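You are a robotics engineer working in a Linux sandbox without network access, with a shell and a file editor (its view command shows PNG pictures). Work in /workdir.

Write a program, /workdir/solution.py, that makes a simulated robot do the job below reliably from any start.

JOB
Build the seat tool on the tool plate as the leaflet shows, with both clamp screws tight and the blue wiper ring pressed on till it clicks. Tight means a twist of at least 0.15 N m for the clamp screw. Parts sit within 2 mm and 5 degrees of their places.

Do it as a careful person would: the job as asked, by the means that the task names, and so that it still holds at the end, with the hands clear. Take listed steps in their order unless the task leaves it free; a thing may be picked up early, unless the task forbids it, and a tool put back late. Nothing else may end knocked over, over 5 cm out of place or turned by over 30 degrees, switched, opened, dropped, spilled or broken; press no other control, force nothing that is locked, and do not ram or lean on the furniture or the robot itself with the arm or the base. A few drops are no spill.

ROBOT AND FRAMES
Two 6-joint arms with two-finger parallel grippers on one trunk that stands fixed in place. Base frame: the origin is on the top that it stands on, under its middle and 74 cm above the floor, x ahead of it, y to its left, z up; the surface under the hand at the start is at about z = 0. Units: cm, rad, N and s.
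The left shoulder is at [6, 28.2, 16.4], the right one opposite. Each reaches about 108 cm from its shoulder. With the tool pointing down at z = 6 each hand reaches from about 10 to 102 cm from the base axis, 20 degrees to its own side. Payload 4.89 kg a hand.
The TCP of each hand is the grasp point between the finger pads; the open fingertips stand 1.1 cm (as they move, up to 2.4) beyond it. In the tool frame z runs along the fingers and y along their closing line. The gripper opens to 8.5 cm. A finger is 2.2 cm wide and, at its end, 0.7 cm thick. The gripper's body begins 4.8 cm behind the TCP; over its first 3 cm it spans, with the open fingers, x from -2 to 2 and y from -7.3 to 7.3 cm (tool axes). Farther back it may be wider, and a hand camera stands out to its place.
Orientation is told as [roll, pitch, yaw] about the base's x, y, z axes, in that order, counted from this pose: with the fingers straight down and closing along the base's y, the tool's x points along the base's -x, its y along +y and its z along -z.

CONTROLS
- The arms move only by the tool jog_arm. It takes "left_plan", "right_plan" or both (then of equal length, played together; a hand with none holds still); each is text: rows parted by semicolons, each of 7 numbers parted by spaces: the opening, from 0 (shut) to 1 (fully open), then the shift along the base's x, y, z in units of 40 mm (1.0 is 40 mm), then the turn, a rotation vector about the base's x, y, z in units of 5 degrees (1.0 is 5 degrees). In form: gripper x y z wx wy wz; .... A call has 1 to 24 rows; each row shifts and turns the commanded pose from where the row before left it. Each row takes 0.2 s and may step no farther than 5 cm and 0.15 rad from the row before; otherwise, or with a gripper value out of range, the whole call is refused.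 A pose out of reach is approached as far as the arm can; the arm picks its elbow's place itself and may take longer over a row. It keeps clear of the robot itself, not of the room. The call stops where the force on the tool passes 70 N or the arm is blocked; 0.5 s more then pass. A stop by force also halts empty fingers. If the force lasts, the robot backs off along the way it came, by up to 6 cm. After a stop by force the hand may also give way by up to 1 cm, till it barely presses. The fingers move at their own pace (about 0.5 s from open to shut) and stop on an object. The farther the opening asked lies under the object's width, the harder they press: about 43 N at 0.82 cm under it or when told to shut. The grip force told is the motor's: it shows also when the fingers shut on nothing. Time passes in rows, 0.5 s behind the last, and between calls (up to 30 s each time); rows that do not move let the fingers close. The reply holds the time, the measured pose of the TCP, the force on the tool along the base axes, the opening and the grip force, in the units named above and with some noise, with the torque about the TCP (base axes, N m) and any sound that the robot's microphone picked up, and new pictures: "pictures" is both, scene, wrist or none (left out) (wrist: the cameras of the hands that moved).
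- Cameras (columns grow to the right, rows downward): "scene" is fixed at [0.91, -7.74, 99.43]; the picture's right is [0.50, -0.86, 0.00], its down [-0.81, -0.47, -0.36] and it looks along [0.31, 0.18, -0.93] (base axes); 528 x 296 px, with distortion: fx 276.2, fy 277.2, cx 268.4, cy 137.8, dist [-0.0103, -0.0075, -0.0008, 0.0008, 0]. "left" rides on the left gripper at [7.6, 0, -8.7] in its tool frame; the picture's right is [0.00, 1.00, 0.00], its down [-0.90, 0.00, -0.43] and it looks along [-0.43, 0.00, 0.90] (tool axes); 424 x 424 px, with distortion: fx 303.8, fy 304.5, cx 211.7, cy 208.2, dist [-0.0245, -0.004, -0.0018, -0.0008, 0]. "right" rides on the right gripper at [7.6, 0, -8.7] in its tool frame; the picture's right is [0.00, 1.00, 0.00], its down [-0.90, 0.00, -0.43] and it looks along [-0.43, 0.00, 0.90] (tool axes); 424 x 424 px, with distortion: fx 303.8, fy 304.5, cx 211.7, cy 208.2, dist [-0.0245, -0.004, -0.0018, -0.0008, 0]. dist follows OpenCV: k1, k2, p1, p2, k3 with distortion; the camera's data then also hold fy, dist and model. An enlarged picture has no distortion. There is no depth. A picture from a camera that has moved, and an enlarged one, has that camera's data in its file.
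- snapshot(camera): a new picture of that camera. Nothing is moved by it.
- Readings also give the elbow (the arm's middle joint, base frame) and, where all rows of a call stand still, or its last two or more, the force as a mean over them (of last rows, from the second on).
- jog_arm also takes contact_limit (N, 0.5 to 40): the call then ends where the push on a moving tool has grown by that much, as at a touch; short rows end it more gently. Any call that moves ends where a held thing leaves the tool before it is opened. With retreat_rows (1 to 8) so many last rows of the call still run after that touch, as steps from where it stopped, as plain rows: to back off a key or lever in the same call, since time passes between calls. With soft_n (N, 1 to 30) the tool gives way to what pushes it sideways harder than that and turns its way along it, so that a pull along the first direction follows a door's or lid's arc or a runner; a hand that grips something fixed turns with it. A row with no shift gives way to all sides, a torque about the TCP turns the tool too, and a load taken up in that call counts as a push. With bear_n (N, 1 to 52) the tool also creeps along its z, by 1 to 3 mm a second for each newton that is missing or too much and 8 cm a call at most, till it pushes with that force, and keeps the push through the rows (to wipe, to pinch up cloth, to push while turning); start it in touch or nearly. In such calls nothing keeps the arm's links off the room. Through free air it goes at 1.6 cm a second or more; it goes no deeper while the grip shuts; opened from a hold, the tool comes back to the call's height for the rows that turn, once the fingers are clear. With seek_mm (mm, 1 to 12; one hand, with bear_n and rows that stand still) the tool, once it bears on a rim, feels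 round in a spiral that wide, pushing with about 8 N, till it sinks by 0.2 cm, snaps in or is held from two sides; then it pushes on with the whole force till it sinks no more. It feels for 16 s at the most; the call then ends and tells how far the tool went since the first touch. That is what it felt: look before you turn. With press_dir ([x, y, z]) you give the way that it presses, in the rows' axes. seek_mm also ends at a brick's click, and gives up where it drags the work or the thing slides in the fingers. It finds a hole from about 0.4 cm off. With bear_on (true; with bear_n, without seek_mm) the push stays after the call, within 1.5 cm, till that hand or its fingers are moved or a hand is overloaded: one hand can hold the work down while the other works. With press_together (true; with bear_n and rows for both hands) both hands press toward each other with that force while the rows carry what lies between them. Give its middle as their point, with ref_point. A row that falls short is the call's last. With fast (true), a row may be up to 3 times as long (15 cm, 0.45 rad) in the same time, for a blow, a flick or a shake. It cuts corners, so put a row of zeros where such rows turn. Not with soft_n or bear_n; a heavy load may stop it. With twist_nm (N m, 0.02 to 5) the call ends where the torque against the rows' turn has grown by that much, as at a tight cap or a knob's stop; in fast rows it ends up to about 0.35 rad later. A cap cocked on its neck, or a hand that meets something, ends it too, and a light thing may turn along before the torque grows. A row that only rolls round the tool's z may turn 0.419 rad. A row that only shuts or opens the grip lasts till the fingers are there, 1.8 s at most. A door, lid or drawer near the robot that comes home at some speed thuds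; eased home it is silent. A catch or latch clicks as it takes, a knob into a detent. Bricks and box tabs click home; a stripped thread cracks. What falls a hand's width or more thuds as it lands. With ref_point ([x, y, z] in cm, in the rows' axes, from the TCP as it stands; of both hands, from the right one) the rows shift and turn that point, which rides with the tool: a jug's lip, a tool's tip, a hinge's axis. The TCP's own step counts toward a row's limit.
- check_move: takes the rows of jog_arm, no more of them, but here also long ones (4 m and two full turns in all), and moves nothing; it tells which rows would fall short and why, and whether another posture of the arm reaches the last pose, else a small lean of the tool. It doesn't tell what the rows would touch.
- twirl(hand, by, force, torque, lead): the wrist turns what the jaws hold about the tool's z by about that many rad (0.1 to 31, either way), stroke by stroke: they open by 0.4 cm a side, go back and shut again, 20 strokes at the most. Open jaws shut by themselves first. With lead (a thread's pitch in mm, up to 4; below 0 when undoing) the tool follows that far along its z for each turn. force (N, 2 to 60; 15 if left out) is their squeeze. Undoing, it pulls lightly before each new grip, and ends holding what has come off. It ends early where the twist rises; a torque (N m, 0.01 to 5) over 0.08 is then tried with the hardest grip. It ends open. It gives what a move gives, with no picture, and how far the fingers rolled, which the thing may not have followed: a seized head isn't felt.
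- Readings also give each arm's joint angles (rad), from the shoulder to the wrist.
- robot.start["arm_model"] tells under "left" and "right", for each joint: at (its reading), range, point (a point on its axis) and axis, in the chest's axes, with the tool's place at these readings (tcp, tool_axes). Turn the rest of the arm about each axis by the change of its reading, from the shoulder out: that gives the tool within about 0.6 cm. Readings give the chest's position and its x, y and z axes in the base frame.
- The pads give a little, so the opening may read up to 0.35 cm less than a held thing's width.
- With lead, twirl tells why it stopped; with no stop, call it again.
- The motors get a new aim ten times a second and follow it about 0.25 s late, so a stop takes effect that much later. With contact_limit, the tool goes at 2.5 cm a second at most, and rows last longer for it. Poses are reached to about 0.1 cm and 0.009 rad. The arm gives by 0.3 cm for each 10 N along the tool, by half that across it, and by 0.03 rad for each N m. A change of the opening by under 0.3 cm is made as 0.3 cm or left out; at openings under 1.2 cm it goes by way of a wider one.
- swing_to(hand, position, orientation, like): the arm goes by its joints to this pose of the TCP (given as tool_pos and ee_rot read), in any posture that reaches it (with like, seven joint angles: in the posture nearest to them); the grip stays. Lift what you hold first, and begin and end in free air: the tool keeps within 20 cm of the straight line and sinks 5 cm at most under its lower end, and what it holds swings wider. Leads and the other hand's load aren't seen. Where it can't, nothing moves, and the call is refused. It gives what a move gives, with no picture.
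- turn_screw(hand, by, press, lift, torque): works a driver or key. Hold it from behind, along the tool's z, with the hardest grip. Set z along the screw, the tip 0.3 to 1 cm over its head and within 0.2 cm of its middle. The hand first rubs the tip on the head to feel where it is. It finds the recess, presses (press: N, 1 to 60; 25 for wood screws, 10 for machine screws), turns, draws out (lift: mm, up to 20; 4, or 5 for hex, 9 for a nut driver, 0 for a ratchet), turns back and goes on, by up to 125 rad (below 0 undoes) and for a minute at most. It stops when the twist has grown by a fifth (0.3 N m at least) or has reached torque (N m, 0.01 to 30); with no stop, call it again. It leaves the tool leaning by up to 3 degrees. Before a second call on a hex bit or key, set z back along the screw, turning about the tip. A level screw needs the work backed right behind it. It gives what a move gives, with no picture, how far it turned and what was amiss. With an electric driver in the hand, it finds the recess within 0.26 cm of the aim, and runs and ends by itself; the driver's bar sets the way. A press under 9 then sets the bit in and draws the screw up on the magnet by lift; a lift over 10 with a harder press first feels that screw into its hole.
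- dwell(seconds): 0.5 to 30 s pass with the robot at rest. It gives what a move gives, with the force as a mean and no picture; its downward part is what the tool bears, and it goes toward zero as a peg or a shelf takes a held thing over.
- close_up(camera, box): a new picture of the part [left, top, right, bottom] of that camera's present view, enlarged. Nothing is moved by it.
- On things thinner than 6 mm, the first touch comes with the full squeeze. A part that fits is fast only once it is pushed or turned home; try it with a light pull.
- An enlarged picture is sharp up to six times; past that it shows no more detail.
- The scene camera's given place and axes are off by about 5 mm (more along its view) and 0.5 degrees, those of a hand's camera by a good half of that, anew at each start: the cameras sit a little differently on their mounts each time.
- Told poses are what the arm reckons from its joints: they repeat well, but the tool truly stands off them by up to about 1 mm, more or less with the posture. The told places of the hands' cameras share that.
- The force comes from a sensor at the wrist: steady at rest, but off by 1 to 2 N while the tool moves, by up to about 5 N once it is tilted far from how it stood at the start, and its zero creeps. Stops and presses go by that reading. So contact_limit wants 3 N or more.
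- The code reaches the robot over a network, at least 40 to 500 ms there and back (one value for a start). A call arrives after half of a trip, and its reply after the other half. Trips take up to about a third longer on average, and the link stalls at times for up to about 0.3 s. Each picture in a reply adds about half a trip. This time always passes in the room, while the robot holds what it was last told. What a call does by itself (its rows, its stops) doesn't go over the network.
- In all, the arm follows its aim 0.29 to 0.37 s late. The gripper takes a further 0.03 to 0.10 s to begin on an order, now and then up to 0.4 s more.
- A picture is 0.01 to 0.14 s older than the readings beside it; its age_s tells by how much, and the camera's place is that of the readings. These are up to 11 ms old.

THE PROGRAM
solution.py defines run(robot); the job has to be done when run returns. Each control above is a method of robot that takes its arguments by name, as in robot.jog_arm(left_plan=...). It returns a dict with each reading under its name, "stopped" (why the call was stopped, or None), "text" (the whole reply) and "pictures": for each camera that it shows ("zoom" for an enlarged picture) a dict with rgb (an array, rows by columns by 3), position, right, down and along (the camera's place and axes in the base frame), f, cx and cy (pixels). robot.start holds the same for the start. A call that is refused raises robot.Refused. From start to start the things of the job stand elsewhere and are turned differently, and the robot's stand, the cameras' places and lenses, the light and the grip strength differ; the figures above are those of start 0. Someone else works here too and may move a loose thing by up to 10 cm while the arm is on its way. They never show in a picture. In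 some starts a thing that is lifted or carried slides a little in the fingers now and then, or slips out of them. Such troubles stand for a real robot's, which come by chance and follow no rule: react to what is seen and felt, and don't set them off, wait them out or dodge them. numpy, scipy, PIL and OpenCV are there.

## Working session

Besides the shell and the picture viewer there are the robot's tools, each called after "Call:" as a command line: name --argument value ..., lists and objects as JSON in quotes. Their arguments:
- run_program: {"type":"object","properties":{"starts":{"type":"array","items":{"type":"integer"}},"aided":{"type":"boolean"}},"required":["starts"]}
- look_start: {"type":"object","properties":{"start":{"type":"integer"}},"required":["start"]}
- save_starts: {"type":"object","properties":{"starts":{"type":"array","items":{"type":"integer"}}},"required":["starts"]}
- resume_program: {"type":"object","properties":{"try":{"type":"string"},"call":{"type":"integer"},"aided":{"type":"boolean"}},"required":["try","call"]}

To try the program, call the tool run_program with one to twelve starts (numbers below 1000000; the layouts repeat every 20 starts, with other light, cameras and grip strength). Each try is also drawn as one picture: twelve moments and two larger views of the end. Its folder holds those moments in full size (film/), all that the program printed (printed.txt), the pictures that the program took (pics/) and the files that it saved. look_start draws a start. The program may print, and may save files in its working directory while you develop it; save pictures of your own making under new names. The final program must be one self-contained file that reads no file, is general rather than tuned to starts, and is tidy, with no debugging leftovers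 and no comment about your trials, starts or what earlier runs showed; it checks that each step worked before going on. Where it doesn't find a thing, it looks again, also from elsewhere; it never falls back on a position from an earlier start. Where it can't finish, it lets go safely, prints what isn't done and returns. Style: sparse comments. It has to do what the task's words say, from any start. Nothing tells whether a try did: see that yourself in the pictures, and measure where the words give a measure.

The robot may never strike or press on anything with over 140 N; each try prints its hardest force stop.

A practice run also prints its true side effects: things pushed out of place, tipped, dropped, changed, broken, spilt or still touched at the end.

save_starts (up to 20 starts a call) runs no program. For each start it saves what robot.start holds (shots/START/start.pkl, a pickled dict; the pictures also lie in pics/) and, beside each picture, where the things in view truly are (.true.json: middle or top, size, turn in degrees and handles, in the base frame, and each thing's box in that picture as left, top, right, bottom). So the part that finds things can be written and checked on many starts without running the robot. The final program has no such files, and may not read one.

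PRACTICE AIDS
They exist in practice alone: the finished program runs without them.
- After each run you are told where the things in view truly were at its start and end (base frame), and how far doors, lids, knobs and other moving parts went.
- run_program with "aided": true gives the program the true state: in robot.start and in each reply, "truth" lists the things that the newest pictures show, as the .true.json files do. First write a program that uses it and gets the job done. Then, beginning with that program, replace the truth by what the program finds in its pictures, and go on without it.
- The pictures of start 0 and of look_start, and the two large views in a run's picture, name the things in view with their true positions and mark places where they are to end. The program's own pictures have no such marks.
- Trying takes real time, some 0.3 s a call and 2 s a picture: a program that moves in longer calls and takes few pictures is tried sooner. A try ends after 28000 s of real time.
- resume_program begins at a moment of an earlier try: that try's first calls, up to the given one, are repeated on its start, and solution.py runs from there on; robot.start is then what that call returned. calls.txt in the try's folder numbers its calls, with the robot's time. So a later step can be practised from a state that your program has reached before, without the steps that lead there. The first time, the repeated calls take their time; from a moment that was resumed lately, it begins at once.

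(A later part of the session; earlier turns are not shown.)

```bash
cd /workdir; ls; ls dev runs; cat dev/vision.py
```

```text
all_scene.png
dev
pics
runs
shots
solution.py
start0
v.png
v2.png
v3.png
dev:
base.py
cal006.pkl
cs006.pkl
debug.py
dims.py
e1.py
e2.py
e3.py
e3lib.py
e4.py
meas.py
motion.py
ov.py
prof.py
sheet.py
vision.py
vt.py

runs:
002_start0
003_start0
004_start0
005_start0
006_start0
007_start0
008_start0
009_start0
"""Builds the seat tool: bush, clamp, two screws, wiper ring, mandrel, pilot pin, setting ring.

Lengths are in cm. Things are found by fitting their edges in the hand cameras' pictures.
"""
import math

import cv2
import numpy as np
from scipy.ndimage import maximum_filter
from scipy.optimize import least_squares
from scipy.spatial.transform import Rotation

UP = np.array([0.0, 0.0, 1.0])


def unit(v):
    return v / (np.linalg.norm(v, axis=-1, keepdims=True) + 1e-12)


def turn(rotvec):
    return Rotation.from_rotvec(np.asarray(rotvec, float)).as_matrix()


def rotvec(matrix):
    return Rotation.from_matrix(matrix).as_rotvec()


def wrap(angle, period=2 * math.pi):
    return (angle + period / 2) % period - period / 2


def righting(axis, goal=UP):
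    """The shortest turn that brings axis onto goal."""
    across = np.cross(axis, goal)
    return turn(unit(across) * math.atan2(np.linalg.norm(across), axis @ goal))


class Pose:
    def __init__(self, p=(0, 0, 0), R=None, yaw=0.0):
        self.p = np.array(p, float)
        self.R = turn(UP * yaw) if R is None else R

    def __call__(self, points):
        return np.asarray(points, float) @ self.R.T + self.p

    def __matmul__(self, other):
        return Pose(self(other.p), self.R @ other.R)

    def inverse(self):
        return Pose(-self.R.T @ self.p, self.R.T)

    def shifted(self, step):
        return Pose(self.p + step, self.R)

    @property
    def yaw(self):
        return math.atan2(self.R[1, 0] - self.R[0, 1], self.R[0, 0] + self.R[1, 1])

    @property
    def axis(self):
        return self.R[:, 2]

    @property
    def tilt(self):
        return math.acos(np.clip(self.R[2, 2], -1, 1))


# ---------------------------------------------------------------- shapes

def circle(r, z, x=0.0, y=0.0, spacing=0.16):
    n = int(np.clip(2 * math.pi * r / spacing, 16, 56))
    a = (np.arange(n) + 0.5) * 2 * math.pi / n
    out = np.stack([np.cos(a), np.sin(a), 0 * a], 1)
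    return r * out + [x, y, z], np.cross(UP, out)


def line(a, b, spacing=0.16):
    a, b = np.array(a, float), np.array(b, float)
    n = max(2, round(np.linalg.norm(b - a) / spacing))
    return a + (np.arange(n)[:, None] + 0.5) / n * (b - a), np.tile(unit(b - a), (n, 1))


def hull(discs):
    """The outline of a band drawn round discs (x, y, r)."""
    points = np.concatenate([circle(r, 0, x, y, 0.02)[0][:, :2] for x, y, r in discs])
    return cv2.convexHull(points.astype(np.float32))[:, 0].astype(float)


def rounded(half_x, half_y, r):
    return hull([(i * (half_x - r), j * (half_y - r), r) for i in (-1, 1) for j in (-1, 1)])


def loop(outline, z, spacing):
    closed = np.vstack([outline, outline[:1]])
    run = np.r_[0, np.cumsum(np.linalg.norm(np.diff(closed, axis=0), axis=1))]
    s = np.arange(0, run[-1], spacing)

    def at(s):
        return np.stack([np.interp(s % run[-1], run, closed[:, k]) for k in (0, 1)] + [0 * s + z], 1)
    return at(s), unit(at(s + 0.05) - at(s - 0.05))


def joined(curves):
    return np.concatenate([c[0] for c in curves]), np.concatenate([c[1] for c in curves])


class Shape:
    """A body with its foot at the origin: its edges, and the room that it fills."""
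    period = 0.0
    RAY = np.r_[np.arange(0.06, 0.7, 0.05), np.arange(0.7, 9, 0.15)]
    CELL = 0.02

    def hides(self, points, eye):
        ray = points[:, None] + self.RAY[:, None] * unit(eye - points)[:, None]
        return self.fills(ray).any(1)

    def edges(self, eye):
        points, tangents = self.curves(eye)
        seen = ~self.hides(points, eye)
        return points[seen], tangents[seen]

    def paint(self, polygon, origin):
        cells = np.round((np.array(polygon) - origin) / self.CELL).astype(np.int32)
        grid = np.zeros(cells.max(0)[::-1] + 4, np.uint8)
        cv2.fillPoly(grid, [cells], 1)
        self.grid, self.origin = cv2.erode(grid, np.ones((3, 3), np.uint8)) > 0, origin

    def painted(self, a, b):
        rows, cols = self.grid.shape
        return self.grid[np.clip(np.rint((b - self.origin[1]) / self.CELL).astype(int), 0, rows - 1),
                         np.clip(np.rint((a - self.origin[0]) / self.CELL).astype(int), 0, cols - 1)]


class Lathe(Shape):
    """A turned part, from its section (r, z), which runs up the outside and down the bore."""

    def __init__(self, section, plain=()):
        self.section = np.array(section, float)
        self.radius, self.height = self.section.max(0)
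        self.paint([(r if r else -0.06, z) for r, z in section], np.array([-0.1, -0.1]))
        self.rims = joined([circle(r, z) for i, (r, z) in enumerate(section) if r and i not in plain])

    def fills(self, points):
        return self.painted(np.hypot(points[..., 0], points[..., 1]), points[..., 2])

    def curves(self, eye):
        found = [self.rims]
        heading, away = math.atan2(eye[1], eye[0]), math.hypot(eye[0], eye[1])
        for (r0, z0), (r1, z1) in zip(self.section, self.section[1:]):
            if z1 - z0 > 0.4:
                cosine = (r0 + (r1 - r0) * (eye[2] - z0) / (z1 - z0)) / (away + 1e-9)
                if abs(cosine) < 0.8:
                    for a in (heading - math.acos(cosine), heading + math.acos(cosine)):
                        c, s = math.cos(a), math.sin(a)
                        found.append(line([r0 * c, r0 * s, z0], [r1 * c, r1 * s, z1], 0.1))
        return joined(found)


class Slab(Shape):
    """A flat part, from its outline, its holes (x, y, r, chamfer) and its thickness."""
    period = math.pi

    def __init__(self, outline, holes, height, spacing, underside=True):
        self.height, self.holes = height, holes
        self.radius = np.linalg.norm(outline, axis=1).max()
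        self.paint(outline, outline.min(0) - 0.1)
        found = [loop(outline, height, spacing)]
        if underside:
            found.append(loop(outline, 0.0, 2 * spacing))
        for x, y, r, chamfer in holes:
            found.append(circle(r, height - chamfer, x, y, spacing))
            if chamfer > 0.07:
                found.append(circle(r + chamfer, height, x, y, spacing))
        self.rims = joined(found)

    def fills(self, points):
        x, y, z = np.moveaxis(points, -1, 0)
        inside = self.painted(x, y) & (z > 0.02) & (z < self.height - 0.02)
        for hx, hy, r, chamfer in self.holes:
            inside &= np.hypot(x - hx, y - hy) > r + 0.02 + np.maximum(0, z - self.height + chamfer)
        return inside

    def curves(self, eye):
        return self.rims


class Bar(Shape):
    """A box with rounded edges, which shows only by its silhouette."""
    period = math.pi

    def __init__(self, half, r):
        self.core, self.r = np.array(half) - r, r
        self.radius, self.height = half[0], 2 * half[2]
        self.middle = UP * half[2]

    def fills(self, points):
        return np.linalg.norm(np.maximum(abs(points - self.middle) - self.core, 0), axis=-1) < self.r - 0.03

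    def curves(self, eye):
        sight = unit(self.middle - eye)
        across = righting(UP, sight)
        corners = self.middle + self.core * (2 * np.array(list(np.ndindex(2, 2, 2))) - 1)
        points = np.concatenate([corner + circle(self.r, 0, spacing=0.05)[0] @ righting(UP, unit(corner - eye)).T
                                 for corner in corners])
        local = (points - eye) @ across
        rim = points[cv2.convexHull((local[:, :2] / local[:, 2:]).astype(np.float32), returnPoints=False)[:, 0]]
        return joined([line(a, b) if np.linalg.norm(b - a) > 0.3 else (a[None], unit(b - c)[None])
                       for c, a, b in zip(np.roll(rim, 1, 0), rim, np.roll(rim, -1, 0))])


class Group(Shape):
    """Shapes at fixed poses to each other; those in screens only hide the others."""

    def __init__(self, members, screens=(), period=2 * math.pi):
        self.members, self.screens, self.period = list(members), list(screens), period
        self.radius = max(np.linalg.norm(pose.p[:2]) + shape.radius for shape, pose in members)
        self.height = max(pose.p[2] + shape.height for shape, pose in members)

    def fills(self, points):
        return np.any([shape.fills(pose.inverse()(points)) for shape, pose in self.members + self.screens], 0)

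    def curves(self, eye):
        found = []
        for shape, pose in self.members:
            points, tangents = shape.curves(pose.inverse()(eye))
            found.append((pose(points), tangents @ pose.R.T))
        return joined(found)


SCREW_X = 3.87
PLATE = Slab(rounded(8.0, 5.2, 0.55),
             [(0, 0, 2.03, 0.1)] + [(i * SCREW_X, 0, 0.42, 0.05) for i in (-1, 1)]
             + [(i * 6.6, j * 3.8, 0.45, 0.05) for i in (-1, 1) for j in (-1, 1)], 2.8, 0.3, underside=False)
CLAMP = Slab(hull([(0, 0, 2.85), (-SCREW_X, 0, 1.17), (SCREW_X, 0, 1.17)]),
             [(0, 0, 2.02, 0.08)] + [(i * SCREW_X, 0, 0.44, 0.04) for i in (-1, 1)], 1.0, 0.18)
BUSH = Lathe([(1.41, 0), (1.9, 0), (2.0, 0.1), (2.0, 2.0), (2.4, 2.0), (2.4, 2.5), (2.0, 2.5), (2.0, 4.3),
              (1.89, 4.41), (1.75, 4.41), (1.75, 4.9), (1.66, 5.0), (1.51, 5.0), (1.41, 4.9)], plain=(0, 1, 3, 9))
SCREW = Lathe([(0, 0), (0.33, 0), (0.4, 0.07), (0.4, 2.2), (0.65, 2.2), (0.65, 2.96), (0.61, 3.0),
               (0.34, 3.0), (0.32, 2.55), (0, 2.55)], plain=(1, 3, 6, 8))
WIPER = Lathe([(1.76, 0), (2.2, 0), (2.2, 0.85), (2.05, 1.0), (1.53, 1.0), (1.43, 0.9), (1.43, 0.6), (1.76, 0.6)],
              plain=(0, 6, 7))
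MANDREL = Lathe([(0, 0), (1.28, 0), (1.39, 0.11), (1.39, 6.0), (1.8, 6.0), (1.8, 7.0), (1.3, 7.0), (1.3, 7.7),
                 (1.2, 7.8), (0.8, 7.8), (0.71, 7.71), (0.71, 5.8), (0, 5.8)], plain=(1, 3, 11))
PIN = Lathe([(0, 0), (0.6, 0), (0.7, 0.1), (0.7, 3.43), (0.55, 3.6), (0.35, 3.6), (0.35, 5.5), (0.18, 6.2), (0, 6.2)],
            plain=(1, 5, 6))
RING = Lathe([(1.31, 0), (1.7, 0), (1.7, 0.75), (1.65, 0.8), (1.4, 0.8), (1.31, 0.71)], plain=(3,))
HANDLE = Bar((4.15, 0.8, 0.9), 0.42)
SHAFT = Lathe([(0, 0), (0.31, 0), (0.31, 9.6), (0, 9.6)], plain=(2,))
KEY = Group([(HANDLE, Pose([0, 0, 9.6])), (SHAFT, Pose())], period=math.pi)
TRAY = Slab(rounded(9.5, 7.5, 0.9), [], 1.1, 0.3, underside=False)


def sleeve(inner, outer, height):
    return Lathe([(inner, 0), (outer, 0), (outer, height), (inner, height)], plain=(0,))


# ---------------------------------------------------------------- pictures

class View:
    """A picture without distortion; mount is the camera's true pose in its told frame."""

    def __init__(self, picture, mount):
        axes = np.array([picture["right"], picture["down"], picture["along"]], float).T
        self.told = Pose(picture["position"], Rotation.from_matrix(axes).as_matrix())
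        self.camera = self.told @ mount
        self.f, self.centre = picture["f"], np.array([picture["cx"], picture["cy"]])
        self.rgb = picture["rgb"]
        self.size = np.array(self.rgb.shape[1::-1])
        toned = 255 * (self.rgb.astype(np.float32) / 255) ** 0.7
        self.image = cv2.GaussianBlur(toned, (0, 0), 0.9)
        gx, gy = (cv2.Sobel(self.image, -1, *order) / 8 for order in ((1, 0), (0, 1)))
        self.field = np.stack([(gx * gx - gy * gy).sum(2), (2 * gx * gy).sum(2)], -1)
        power = np.linalg.norm(self.field, axis=2, keepdims=True)
        self.faint = 1.5 + 1.5 * math.sqrt(np.percentile(power, 35))
        self.field /= power + self.faint ** 2

    def project(self, points, camera=None):
        camera = camera or self.camera
        local = (points - camera.p) @ camera.R
        return local[..., :2] / np.maximum(local[..., 2:], 0.1) * self.f + self.centre

    def scale(self, point):
        return self.f / ((point - self.camera.p) @ self.camera.axis)

    def shows(self, pixels):
        return ((pixels > 3) & (pixels < self.size - 4)).all(-1)

    def outline(self, shape, pose):
        """The edge points of a shape that should show, their pixels and their normals there."""
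        points, tangents = shape.edges(pose.inverse()(self.camera.p))
        pixels = self.project(pose(points))
        along = unit(self.project(pose(points + 0.01 * tangents)) - pixels)
        return points, pixels, along[:, ::-1] * [1, -1]

    def nearest_edges(self, pixels, normals, reach):
        steps = np.arange(-reach - 1, reach + 1.01, 0.5)
        at = (pixels[:, None] + steps[:, None] * normals[:, None]).astype(np.float32)
        colours = cv2.remap(self.image, at[..., 0], at[..., 1], cv2.INTER_LINEAR, borderMode=cv2.BORDER_REPLICATE)
        slope = np.linalg.norm(colours[:, 2:] - colours[:, :-2], axis=2)
        before, here, after, steps = slope[:, :-2], slope[:, 1:-1], slope[:, 2:], steps[2:-2]
        peaks = np.sqrt(here) * (here >= before) * (here >= after) * np.exp(-0.7 * (steps / reach) ** 2)
        best = np.arange(len(pixels)), peaks.argmax(1)
        bend = np.minimum(before[best] - 2 * here[best] + after[best], -1e-6)
        offset = steps[best[1]] + 0.25 * np.clip((before[best] - after[best]) / bend, -1, 1)
        weight = (peaks[best] > 0) * here[best] ** 2 / (here[best] ** 2 + self.faint ** 2)
        return offset, weight * self.shows(pixels)

    def match(self, shape, pose):
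        """The share of a shape's edges that the picture bears out."""
        _, pixels, normals = self.outline(shape, pose)
        shown = self.shows(pixels)
        if shown.sum() < 12:
            return 0.0
        offset, weight = self.nearest_edges(pixels, normals, 3)
        at = np.clip(np.rint(pixels + offset[:, None] * normals).astype(int), 0, self.size - 1)
        agree = (unit(self.field[at[:, 1], at[:, 0]]) * doubled(normals)).sum(1)
        slack = max(1.0, 0.03 * self.scale(pose.p))
        good = weight * np.clip(2.5 * agree - 1.4, 0, 1) * np.exp(-0.5 * (offset / slack) ** 2)
        return good.sum() / max(shown.sum(), 0.7 * len(shown))


def doubled(normals):
    return np.stack([normals[:, 0] ** 2 - normals[:, 1] ** 2, 2 * normals[:, 0] * normals[:, 1]], 1)


def fit(views, shape, pose, spread, reach=4.0):
    """Moves a shape onto the edges in the views; spread is the doubt of x, y, z and of the turns about them."""
    spread = np.array(spread, float) + 1e-6
    start, pivot = pose, pose([0, 0, 0.8 * shape.height])

    def posed(x):
        R = turn(x[3:])
        return Pose(pivot + x[:3] + R @ (start.p - pivot), R @ start.R)

    x = np.zeros(6)
    for width in (reach, reach, 0.6 * reach + 0.8, 0.3 * reach + 1.4, 2.0, 2.0):
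        pairs = []
        for view in views:
            points, pixels, normals = view.outline(shape, posed(x))
            if len(points):
                offset, weight = view.nearest_edges(pixels, normals, width)
                pairs.append((view, points, pixels + offset[:, None] * normals, normals, weight))
        if not pairs:
            break

        def misses(x):
            pose = posed(x)
            return np.concatenate([((view.project(pose(points)) - goal) * normals).sum(1)
                                   for view, points, goal, normals, _ in pairs])
        weights = np.concatenate([pair[4] for pair in pairs])
        for _ in range(3):
            miss = misses(x)
            slopes = np.stack([(misses(x + 1e-4 * e) - miss) / 1e-4 for e in np.eye(6)], 1)
            w = 0.3 * weights / (1 + (miss / (0.3 * width)) ** 2)
            x = x - np.linalg.solve(slopes.T @ (slopes * w[:, None]) + np.diag(spread ** -2),
                                    slopes.T @ (w * miss) + x / spread ** 2)
    return posed(x)


def scan(view, shape, poses, reach, axes=((1, 0, 0), (0, 1, 0)), keep=6, grain=2.5):
    """The likeliest of the poses, each shifted by up to reach along two axes."""
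    axes = np.array(axes, float)
    step = grain / view.scale(poses[0].p)
    field = cv2.GaussianBlur(view.field, (0, 0), 0.5 * grain)
    field[[0, -1]] = field[:, [0, -1]] = 0
    tiles = math.ceil(reach / max(2.5, 0.6 * shape.radius))
    side = math.ceil(2 * reach / tiles / step)
    offsets = (np.arange(tiles * side) + 0.5) * step - tiles * side * step / 2
    shifts = offsets[:, None, None] * axes[0] + offsets[None, :, None] * axes[1]
    scores = np.zeros((len(poses),) + shifts.shape[:2])
    for k, pose in enumerate(poses):
        for i, j in np.ndindex(tiles, tiles):
            tile = np.s_[i * side:(i + 1) * side, j * side:(j + 1) * side]
            points, pixels, normals = view.outline(shape, pose.shifted(shifts[tile].mean((0, 1))))
            if len(points) < 12:
                continue
            some = np.linspace(0, len(points) - 1, min(len(points), 150)).astype(int)
            at = view.project(pose(points[some]) + shifts[tile].reshape(-1, 1, 3)).astype(np.float32)
            seen = cv2.remap(field, at[..., 0], at[..., 1], cv2.INTER_LINEAR, borderMode=cv2.BORDER_REPLICATE)
            scores[k][tile] = (seen * doubled(normals[some])).sum(2).mean(1).reshape(side, side)
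    peaks = np.argwhere(scores == maximum_filter(scores, 3))
    peaks = sorted(peaks, key=lambda peak: -scores[tuple(peak)])[:keep]
    return [poses[k].shifted(shifts[i, j]) for k, i, j in peaks]


def best_fit(view, shape, guesses, spread, reach=4.0):
    fits = [fit([view], shape, guess, spread, reach) for guess in guesses]
    return max(((view.match(shape, pose), pose) for pose in fits), key=lambda found: found[0])


def locate(view, shape, near, reach, swing=0.0, spread=None, grain=2.5, keep=6):
    """The match and pose of a shape that stands within reach of near, turned by up to swing."""
    step = 1.5 * grain / view.scale(near.p) / shape.radius
    swing = min(swing, shape.period / 2)
    yaws = np.linspace(-swing, swing, 2 * math.ceil(swing / step) + 1)
    poses = [Pose(near.p, turn(UP * yaw) @ near.R) for yaw in yaws]
    spread = spread or [0.3, 0.3, 0.03, 0, 0, 0.1 * bool(shape.period)]
    return best_fit(view, shape, scan(view, shape, poses, reach, keep=keep, grain=grain), spread, 1.6 * grain)
```

```bash
cd /workdir/dev; cat motion.py; echo -------; cat debug.py; echo -------; cat e3lib.py; echo ------; cat e3.py; echo -----; cat e4.py
```

```text
# ---------------------------------------------------------------- arms

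class Trouble(Exception):
    """A step that did not work."""


OPEN = 8.5
CLEAR = 16.0


def fingertip(gap):
    """How far the fingertips stand beyond the TCP at this opening."""
    return 1.1 + math.sqrt(5.75 ** 2 - (3.7 - (OPEN - gap) / 2) ** 2) - 4.4


def aimed(yaw, pitch=0.0):
    return Rotation.from_euler("yz", [pitch, yaw]).as_matrix()


class Arm:
    """One arm. Its pose is unturned with the fingers down, closing along y, the camera towards -x."""

    def __init__(self, robot, side):
        self.robot, self.side = robot, side
        self.sign = 1 if side == "left" else -1
        self.base = np.array(robot.start["arm_model"][side]["point"][0][:2])
        self.reply, self.opening = robot.start, OPEN
        self.lens = robot.start["pictures"][side]
        self.mount, self.calibrated = Pose(), False
        self.rig = self.pose.inverse() @ View(self.lens, self.mount).told

    def reading(self, name):
        return self.reply[f"{self.side}_{name}"]

    @property
    def pose(self):
        return Pose(self.reading("tool_pos"), Rotation.from_euler("xyz", self.reading("ee_rot")).as_matrix())

    @property
    def gap(self):
        return self.reading("finger_gap")

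    @property
    def force(self):
        return np.array(self.reading("wrist_force"))

    def facing(self, point):
        """The yaw at which the wrist is in the middle of its range, with the hand over point."""
        out = np.asarray(point)[:2] - self.base
        return math.atan2(out[1], out[0]) + self.sign * math.asin(min(1.0, 13.3 / np.linalg.norm(out)))

    def plan(self, rows):
        return {f"{self.side}_plan": ";".join(
            " ".join(f"{v:.5f}" for v in (self.opening / OPEN, *shift / 4, *np.degrees(spin) / 5))
            for shift, spin in rows)}

    def rows(self, start, goal, step, spin=0.14):
        """Steps from start to goal that turn the way that the wrist has room for."""
        yaws = [self.facing(pose.p) + wrap(pose.yaw - self.facing(pose.p)) for pose in (start, goal)]
        first, last = (turn(-UP * pose.yaw) @ pose.R for pose in (start, goal))
        lean = rotvec(last @ first.T)
        angle = abs(yaws[1] - yaws[0]) + np.linalg.norm(lean)
        n = max(1, math.ceil(np.linalg.norm(goal.p - start.p) / step), math.ceil(angle / spin))
        turns = [turn(UP * (yaws[0] + t * (yaws[1] - yaws[0]))) @ turn(t * lean) @ first
                 for t in np.linspace(0, 1, n + 1)]
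        return [((goal.p - start.p) / n, rotvec(b @ a.T)) for a, b in zip(turns, turns[1:])]

    def jog(self, rows, **options):
        """Plays the rows and tells whether all of them ran."""
        for first in range(0, len(rows), 24):
            self.reply = self.robot.jog_arm(**self.plan(rows[first:first + 24]), **options)
            if self.reply["stopped"] or "out of reach" in self.reply["text"]:
                return False
        return True

    def rest(self, rows=1, **options):
        return self.jog([(np.zeros(3), np.zeros(3))] * rows, **options)

    def move(self, *goals, step=3.0):
        rows = [row for a, b in zip((self.pose,) + goals, goals) for row in self.rows(a, b, step)]
        if not self.jog(rows + [(np.zeros(3), np.zeros(3))]):
            raise Trouble(f"the {self.side} arm could not move as planned")

    def settle(self, goal, point=None, within=0.035):
        """Brings the hand to goal as nearly as the joints allow, judged at a point that rides with it."""
        point = np.zeros(3) if point is None else point
        for _ in range(5):
            off = goal(point) - self.pose(point)
            if np.linalg.norm(off * [1, 1, 0.5]) < within and abs(wrap(goal.yaw - self.pose.yaw)) < 0.005:
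                break
            self.move(goal)

    def feel(self, goal, limit, step=0.5):
        """Moves gently towards goal and tells whether it got there without a touch."""
        return self.jog(self.rows(self.pose, goal, step), contact_limit=limit)

    def travel(self, goal, height=CLEAR):
        """Goes to goal by way of a height at which nothing is in the way."""
        here = self.pose
        height = max(height, min(here.p[2], goal.p[2]))
        over = [pose.shifted(UP * max(0.0, height - pose.p[2])) for pose in (here, goal)]
        way = [over[0]] * bool(over[0].p[2] > here.p[2]) + [over[1]] * bool(over[1].p[2] > goal.p[2])
        self.move(*way, goal)

    def reaches(self, *goals):
        rows = [row for a, b in zip((self.pose,) + goals, goals) for row in self.rows(a, b, 12.0, 0.8)]
        return "every row is in reach" in self.robot.check_move(**self.plan(rows))["text"]

    def fingers(self, opening):
        self.opening = min(OPEN, opening)
        self.rest(2)

    def look(self, point, half):
        """An enlarged picture of what lies within half of point."""
        camera = self.pose @ self.rig @ self.mount
        local = camera.inverse()(point)
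        size = self.lens["rgb"].shape[0]
        side = int(np.clip(2 * half * self.lens["f"] / local[2], size / 6, size))
        middle = local[:2] / local[2] * self.lens["f"] + [self.lens["cx"], self.lens["cy"]]
        left, top = (int(np.clip(v - side / 2, 0, size - side)) for v in middle)
        reply = self.robot.close_up(camera=self.side, box=[left, top, left + side, top + side])
        return View(reply["pictures"]["zoom"], self.mount)

    def over(self, point, yaw, height, ahead=3.0):
        """The pose from which the camera looks down on point, past whatever the hand holds."""
        R = aimed(yaw)
        return Pose(np.r_[point[:2], height] + ahead * R[:, 0], R)

    def rise(self, height=40.0):
        self.move(self.pose.shifted(UP * max(0.0, height - self.pose.p[2])))

    def stand_by(self):
        if self.pose.p[2] > 50:
            self.move(Pose([30, self.sign * 22, 60], yaw=-0.3 * self.sign))
        self.rise()
        self.move(Pose([40, self.sign * 25, 40], yaw=-0.5 * self.sign))

    def park(self):
        """Folds the arm up high, its shoulder turned away from the trays."""
        self.move(Pose([30, self.sign * 22, 60], yaw=-0.3 * self.sign),
                  Pose([17, self.sign * 17, 66], aimed(-0.3 * self.sign, 0.2)))


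def calibrate(sightings):
    """The camera's mount and the plate's pose, from the plate as seen from several sides."""
    marks = np.array([[x, y, PLATE.height] for x in (-7, 0, 7) for y in (-4.5, 4.5)])
    seen = [view.project(pose(marks)) for view, pose in sightings]
    first = sightings[0][1]

    def solved(x):
        return Pose(x[:3], turn(x[3:6])), Pose(x[6:9], yaw=x[9])

    def misses(x):
        mount, plate = solved(x)
        off = [(view.project(plate(marks), view.told @ mount) - pixels).ravel() / view.scale(plate.p)
               for (view, _), pixels in zip(sightings, seen)]
        return np.concatenate([np.concatenate(off) / 0.03, x[:3] / 0.4, x[3:6] / 0.008, x[8:9] / 0.04])
    result = least_squares(misses, np.r_[np.zeros(6), first.p[:2], 0, first.yaw], x_scale="jac")
    return (*solved(result.x), 0.03 * abs(result.fun[:-7]).max())
-------


# ================= practice only
import sys, time, pickle, os
sys.path.insert(0,'/workdir/dev')
_LOG=[]; _N=[0]; _VERB=[1]
def fmt(p): return '[%.2f %.2f %.2f yaw %.1f tilt %.1f]'%(*p.p,math.degrees(p.yaw),math.degrees(p.tilt))
def say(*a): print(*[fmt(x) if isinstance(x,Pose) else ('%.2f'%x if isinstance(x,float) else (np.round(x,2) if isinstance(x,np.ndarray) else x)) for x in a],flush=True)
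def extra(r): return ' | '.join(l for l in r['text'].split('\n') if not l.startswith(('left_','right_','chest','time:')) and 'joints allow' not in l)
def show(view,shape,pose,tag):
    k=1.0
    I=cv2.resize((255*(view.rgb/255.)**0.8).astype(np.uint8),None,fx=k,fy=k,interpolation=cv2.INTER_CUBIC)
    if pose is not None:
        for u in view.outline(shape,pose)[1]:
            if abs(u).max()<2000: cv2.circle(I,tuple(int(v) for v in np.round(((u+.5)*k-.5)*16)),10,(255,0,255),-1,cv2.LINE_AA,4)
    cv2.putText(I,'%d %s'%(_N[0],tag),(4,14),0,.45,(0,255,0))
    os.makedirs('ov',exist_ok=True); cv2.imwrite('ov/%03d.png'%_N[0],I[...,::-1]); _N[0]+=1
class Spy:
    def __init__(s,r): s._r=r; s.start=r.start; s.Refused=r.Refused; s.n=0
    def __getattr__(s,name):
        def f(**k):
            r=getattr(s._r,name)(**k); s.n+=1
            if name not in('close_up','snapshot','check_move'):
                h='left' if 'left_plan' in k or k.get('hand')=='left' else 'right'
                opt={a:b for a,b in k.items() if not a.endswith('_plan') and a!='hand'}
                e=extra(r)
                if e or r['stopped'] or (opt and _VERB[0]>1):
                    print('   #%d t%.0f %s'%(s.n,r['time'],name),opt,r[h+'_tool_pos'],'F',r[h+'_wrist_force'],'M',r[h+'_moment'],'gap',r[h+'_finger_gap'],r[h+'_grasp_force'],e or r['stopped'],flush=True)
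            return r
        return f
def resumed(robot,start):
    s=Spy(robot); st=pickle.load(open(f'/workdir/shots/{start}/start.pkl','rb')); s.start=st
    arms=[Arm(s,'left'),Arm(s,'right')]
    r=s.dwell(seconds=0.5)
    for a in arms: a.reply=r; a.opening=a.gap if a.reading('grasp_force')<5 else 0
    return s,*arms
-------
def see(arm,shape,near,reach,swing=0.,tag='',**k):
    v=arm.look(near([0,0,shape.height/2]),max(shape.radius,shape.height/2)+reach*.7+.3)
    m,p=locate(v,shape,near,reach,swing,**k); say(tag,m,p); show(v,shape,p,tag); return v,p
def calib(arm,plate):
    S=[]; y0=arm.facing(plate.p); c=plate([0,0,2.8])
    for yaw,pitch,off in((-1.1,0,[0,0,18]),(1.1,0,[0,0,18]),(0,0,[4,4,24]),(0,.4,[4,0,16])):
        R=aimed(y0+yaw,pitch); arm.travel(Pose(c+turn(UP*(y0+yaw))@off,R))
        v=arm.look(c,9.5); m,p=locate(v,PLATE,plate,1.2,.05,spread=[.5,.5,.5,.01,.01,.05]); p=fit([v],PLATE,p,[1,1,1,.05,.05,.05]); say('cal',m,p); S.append((v,p))
    arm.mount,plate,err=calibrate(S); say('mount',arm.mount.p,rotvec(arm.mount.R)*1000,plate,err); return plate
def in_hand(arm,shape,held,tag):
    hand=arm.pose; near=hand@held
    v=arm.look(near([0,0,shape.height/2]),max(shape.radius,shape.height/2)+.8)
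    m,p=best_fit(v,shape,scan(v,shape,[near],.4,axes=hand.R.T[[0,2]]),[.2,.2,.2,.04,.04,.04*bool(shape.period)])
    new=hand.inverse()@p; say(tag,'held',m,new,'axis',np.degrees(new.axis[:2]),'was',held); show(v,shape,p,tag); return new
def pick(arm,shape,pose,yaw,width,tips,tag,pitch=0.,margin=.9):
    arm.fingers(OPEN)
    arm.travel(arm.over(pose.p,yaw,CLEAR+1))
    _,pose=see(arm,shape,pose,1.0,.1,tag)
    R=aimed(yaw,pitch); g=Pose(pose([0,0,tips+1.1*abs(math.sin(pitch))])+R[:,2]*fingertip(width),R)
    arm.fingers(width+margin)
    arm.travel(g.shifted(UP*(shape.height-tips+1)))
    _,pose=see(arm,shape,pose,.4,.03,tag)
    g=Pose(pose([0,0,tips+1.1*abs(math.sin(pitch))])+R[:,2]*fingertip(width),R)
    arm.feel(g,8); arm.settle(g); say('at',arm.pose.p-g.p,arm.force)
    arm.fingers(0); say('gripped',arm.gap,arm.reading('grasp_force'),arm.force)
    held=arm.pose.inverse()@pose
    arm.feel(arm.pose.shifted(UP*2.5),15); say('lifted',arm.gap,arm.force)
    arm.rise(CLEAR+2)
    return in_hand(arm,shape,held,tag)
def put(arm,held,goal,mouth,limit=12):
    g=goal@held.inverse()
    arm.travel(g.shifted(UP*(mouth+1)),CLEAR+2); arm.settle(g.shifted(UP*(mouth+.25)),held.p)
    say('above',(arm.pose@held).p-goal.p,arm.force)
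    ok=arm.feel(g.shifted(-UP*.4),limit,.3); arm.rest(2)
    say('in',ok,(arm.pose@held).p-goal.p,arm.force,arm.gap)
------
def see(arm,shape,near,reach,swing=0.,tag='',**k):
    v=arm.look(near([0,0,shape.height/2]),max(shape.radius,shape.height/2)+reach*.7+.3)
    m,p=locate(v,shape,near,reach,swing,**k); say(tag,m,p); show(v,shape,p,tag); return v,p
def calib(arm,plate):
    S=[]; y0=arm.facing(plate.p); c=plate([0,0,2.8])
    for yaw,pitch,off in((-1.1,0,[0,0,18]),(1.1,0,[0,0,18]),(0,0,[4,4,24]),(0,.4,[4,0,16])):
        R=aimed(y0+yaw,pitch); arm.travel(Pose(c+turn(UP*(y0+yaw))@off,R))
        v=arm.look(c,9.5); m,p=locate(v,PLATE,plate,1.2,.05,spread=[.5,.5,.5,.01,.01,.05]); p=fit([v],PLATE,p,[1,1,1,.05,.05,.05]); say('cal',m,p); S.append((v,p))
    arm.mount,plate,err=calibrate(S); say('mount',arm.mount.p,rotvec(arm.mount.R)*1000,plate,err); return plate
def in_hand(arm,shape,held,tag):
    hand=arm.pose; near=hand@held
    v=arm.look(near([0,0,shape.height/2]),max(shape.radius,shape.height/2)+.8)
    m,p=best_fit(v,shape,scan(v,shape,[near],.4,axes=hand.R.T[[0,2]]),[.2,.2,.2,.04,.04,.04*bool(shape.period)])
    new=hand.inverse()@p; say(tag,'held',m,new,'axis',np.degrees(new.axis[:2]),'was',held); show(v,shape,p,tag); return new
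def pick(arm,shape,pose,yaw,width,tips,tag,pitch=0.,margin=.9):
    arm.fingers(OPEN)
    arm.travel(arm.over(pose.p,yaw,CLEAR+1))
    _,pose=see(arm,shape,pose,1.0,.1,tag)
    R=aimed(yaw,pitch); g=Pose(pose([0,0,tips+1.1*abs(math.sin(pitch))])+R[:,2]*fingertip(width),R)
    arm.fingers(width+margin)
    arm.travel(g.shifted(UP*(shape.height-tips+1)))
    _,pose=see(arm,shape,pose,.4,.03,tag)
    g=Pose(pose([0,0,tips+1.1*abs(math.sin(pitch))])+R[:,2]*fingertip(width),R)
    arm.feel(g,8); arm.settle(g); say('at',arm.pose.p-g.p,arm.force)
    arm.fingers(0); say('gripped',arm.gap,arm.reading('grasp_force'),arm.force)
    held=arm.pose.inverse()@pose
    arm.feel(arm.pose.shifted(UP*2.5),15); say('lifted',arm.gap,arm.force)
    arm.rise(CLEAR+2)
    return in_hand(arm,shape,held,tag)
def put(arm,held,goal,mouth,limit=12):
    g=goal@held.inverse()
    arm.travel(g.shifted(UP*(mouth+1)),CLEAR+2); arm.settle(g.shifted(UP*(mouth+.25)),held.p)
    say('above',(arm.pose@held).p-goal.p,arm.force)
    ok=arm.feel(g.shifted(-UP*.4),limit,.3); arm.rest(2)
    say('in',ok,(arm.pose@held).p-goal.p,arm.force,arm.gap)
def run(robot):
    _VERB[0]=2
    robot=Spy(robot); L,R=Arm(robot,'left'),Arm(robot,'right')
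    L.rise(); R.stand_by(); L.stand_by(); L.park(); arm=R
    arm.move(Pose([26,0,24],yaw=1))
    plate=calib(arm,Pose([21,3.4,0],yaw=math.radians(64)))
    held=pick(arm,BUSH,Pose([28.1,20.6,.5]),math.pi/2,4.0,2.7,'bush')
    arm.travel(arm.over(plate.p,math.pi/2,CLEAR+2,5),CLEAR+2); _,plate=see(arm,PLATE,plate,.5,.03,'plate'); held=in_hand(arm,BUSH,held,'bush')
    put(arm,held,Pose(plate([0,0,.8]),yaw=math.pi/2+held.yaw),2.0)
    arm.fingers(5); arm.travel(arm.over(plate.p,math.pi/2,CLEAR))
    _,bush=see(arm,Group([(BUSH,Pose())],[(PLATE,Pose([0,0,-.8]))],0),plate@Pose([0,0,.8]),.4,0,'bush in',spread=[.2,.2,.2,0,0,0])
    held=pick(arm,CLAMP,Pose([21,28.5,1.3],yaw=math.radians(-89)),math.radians(91-12),5.7,0.0,'clamp',pitch=-.3)
    arm.travel(arm.over(plate.p,math.pi/2,CLEAR+2,6),CLEAR+2); held=in_hand(arm,CLAMP,held,'clamp')
    put(arm,held,Pose(bush([0,0,2.5]),yaw=plate.yaw+math.pi),2.5)
    arm.fingers(6.6); arm.travel(arm.over(plate.p,math.pi/2,CLEAR))
    _,clamp=see(arm,Group([(CLAMP,Pose())],[(BUSH,Pose([0,0,-2.5]))]),plate@Pose([0,0,3.3]),.4,0.05,'clamp on',spread=[.2,.2,.2,0,0,.1])
    for sg,p in((1,[23.3,20.5,.5]),(-1,[19.7,20.5,.5])):
        held=pick(arm,SCREW,Pose(p),math.pi if 0 else 0.0,1.3,2.22,'screw')
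        hole=plate([sg*SCREW_X,0,2.8])
        arm.travel(arm.over(hole,plate.yaw,CLEAR,6),CLEAR); held=in_hand(arm,SCREW,held,'screw')
        put(arm,held,Pose(hole,yaw=plate.yaw+held.yaw),1.5,6)
        arm.fingers(2.2); arm.travel(arm.over(hole,plate.yaw,12),12)
        see(arm,Group([(SCREW,Pose())],[(CLAMP,Pose([-sg*SCREW_X,0,.5]))],0),Pose(hole,yaw=plate.yaw),.4,0,'screw in',spread=[.2,.2,.3,0,0,0])
    pickle.dump((arm.mount.p,arm.mount.R,plate.p,plate.yaw),open('/workdir/runs/state.pkl' if 0 else 'state.pkl','wb'))
-----
def run(robot):
    _VERB[0]=2
    robot,L,arm=resumed(robot,0)
    mp,mR,pp,py=pickle.load(open('/workdir/runs/008_start0/state.pkl','rb')); arm.mount=Pose(mp,mR); plate=Pose(pp,yaw=py)
    key=Pose([28.4,30.2,.5],yaw=math.radians(-89))
    arm.fingers(OPEN)
    arm.travel(arm.over(key.p,math.pi/2+.6,24,-2),20)
    sh=Group([(KEY,Pose())],[(sleeve(.45,.8,4.2),Pose())],math.pi)
    _,key=see(arm,sh,key,1,.1,'key',spread=[.3,.3,.05,.02,.02,.1])
    yaw=key.yaw+math.pi
    g=Pose(key([0,0,9.0])+UP*fingertip(1.6),yaw=yaw)
    arm.fingers(3.5); arm.travel(g.shifted(UP*4),18); arm.feel(g,8); arm.settle(g)
    arm.fingers(0); say('gripped',arm.gap,arm.force); held=arm.pose.inverse()@key
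    v=arm.look(key([0,0,10.5]),6); show(v,KEY,key,'grip')
    arm.feel(arm.pose.shifted(UP*5),15); arm.rise(26)
    in_hand(arm,KEY,held,'key')
    for sg in(1,-1):
        top=plate([sg*SCREW_X,0,5.8])
        g=Pose(top+UP*.6,yaw=arm.facing(top)+held.yaw)@held.inverse()
        arm.travel(g.shifted(UP*2),24); arm.settle(g,held.p)
        robot.snapshot(camera='right')
        for i in range(3):
            arm.reply=r=robot.turn_screw(hand='right',by=60,press=10,lift=5,torque=0.3)
            say('after',arm.pose@held,list(r.keys())[-6:])
            if r['stopped']: break
            arm.move(Pose((arm.pose@held).p,yaw=(arm.pose@held).yaw)@held.inverse())
        arm.feel(arm.pose.shifted(UP*2),15); in_hand(arm,KEY,held,'key')
```

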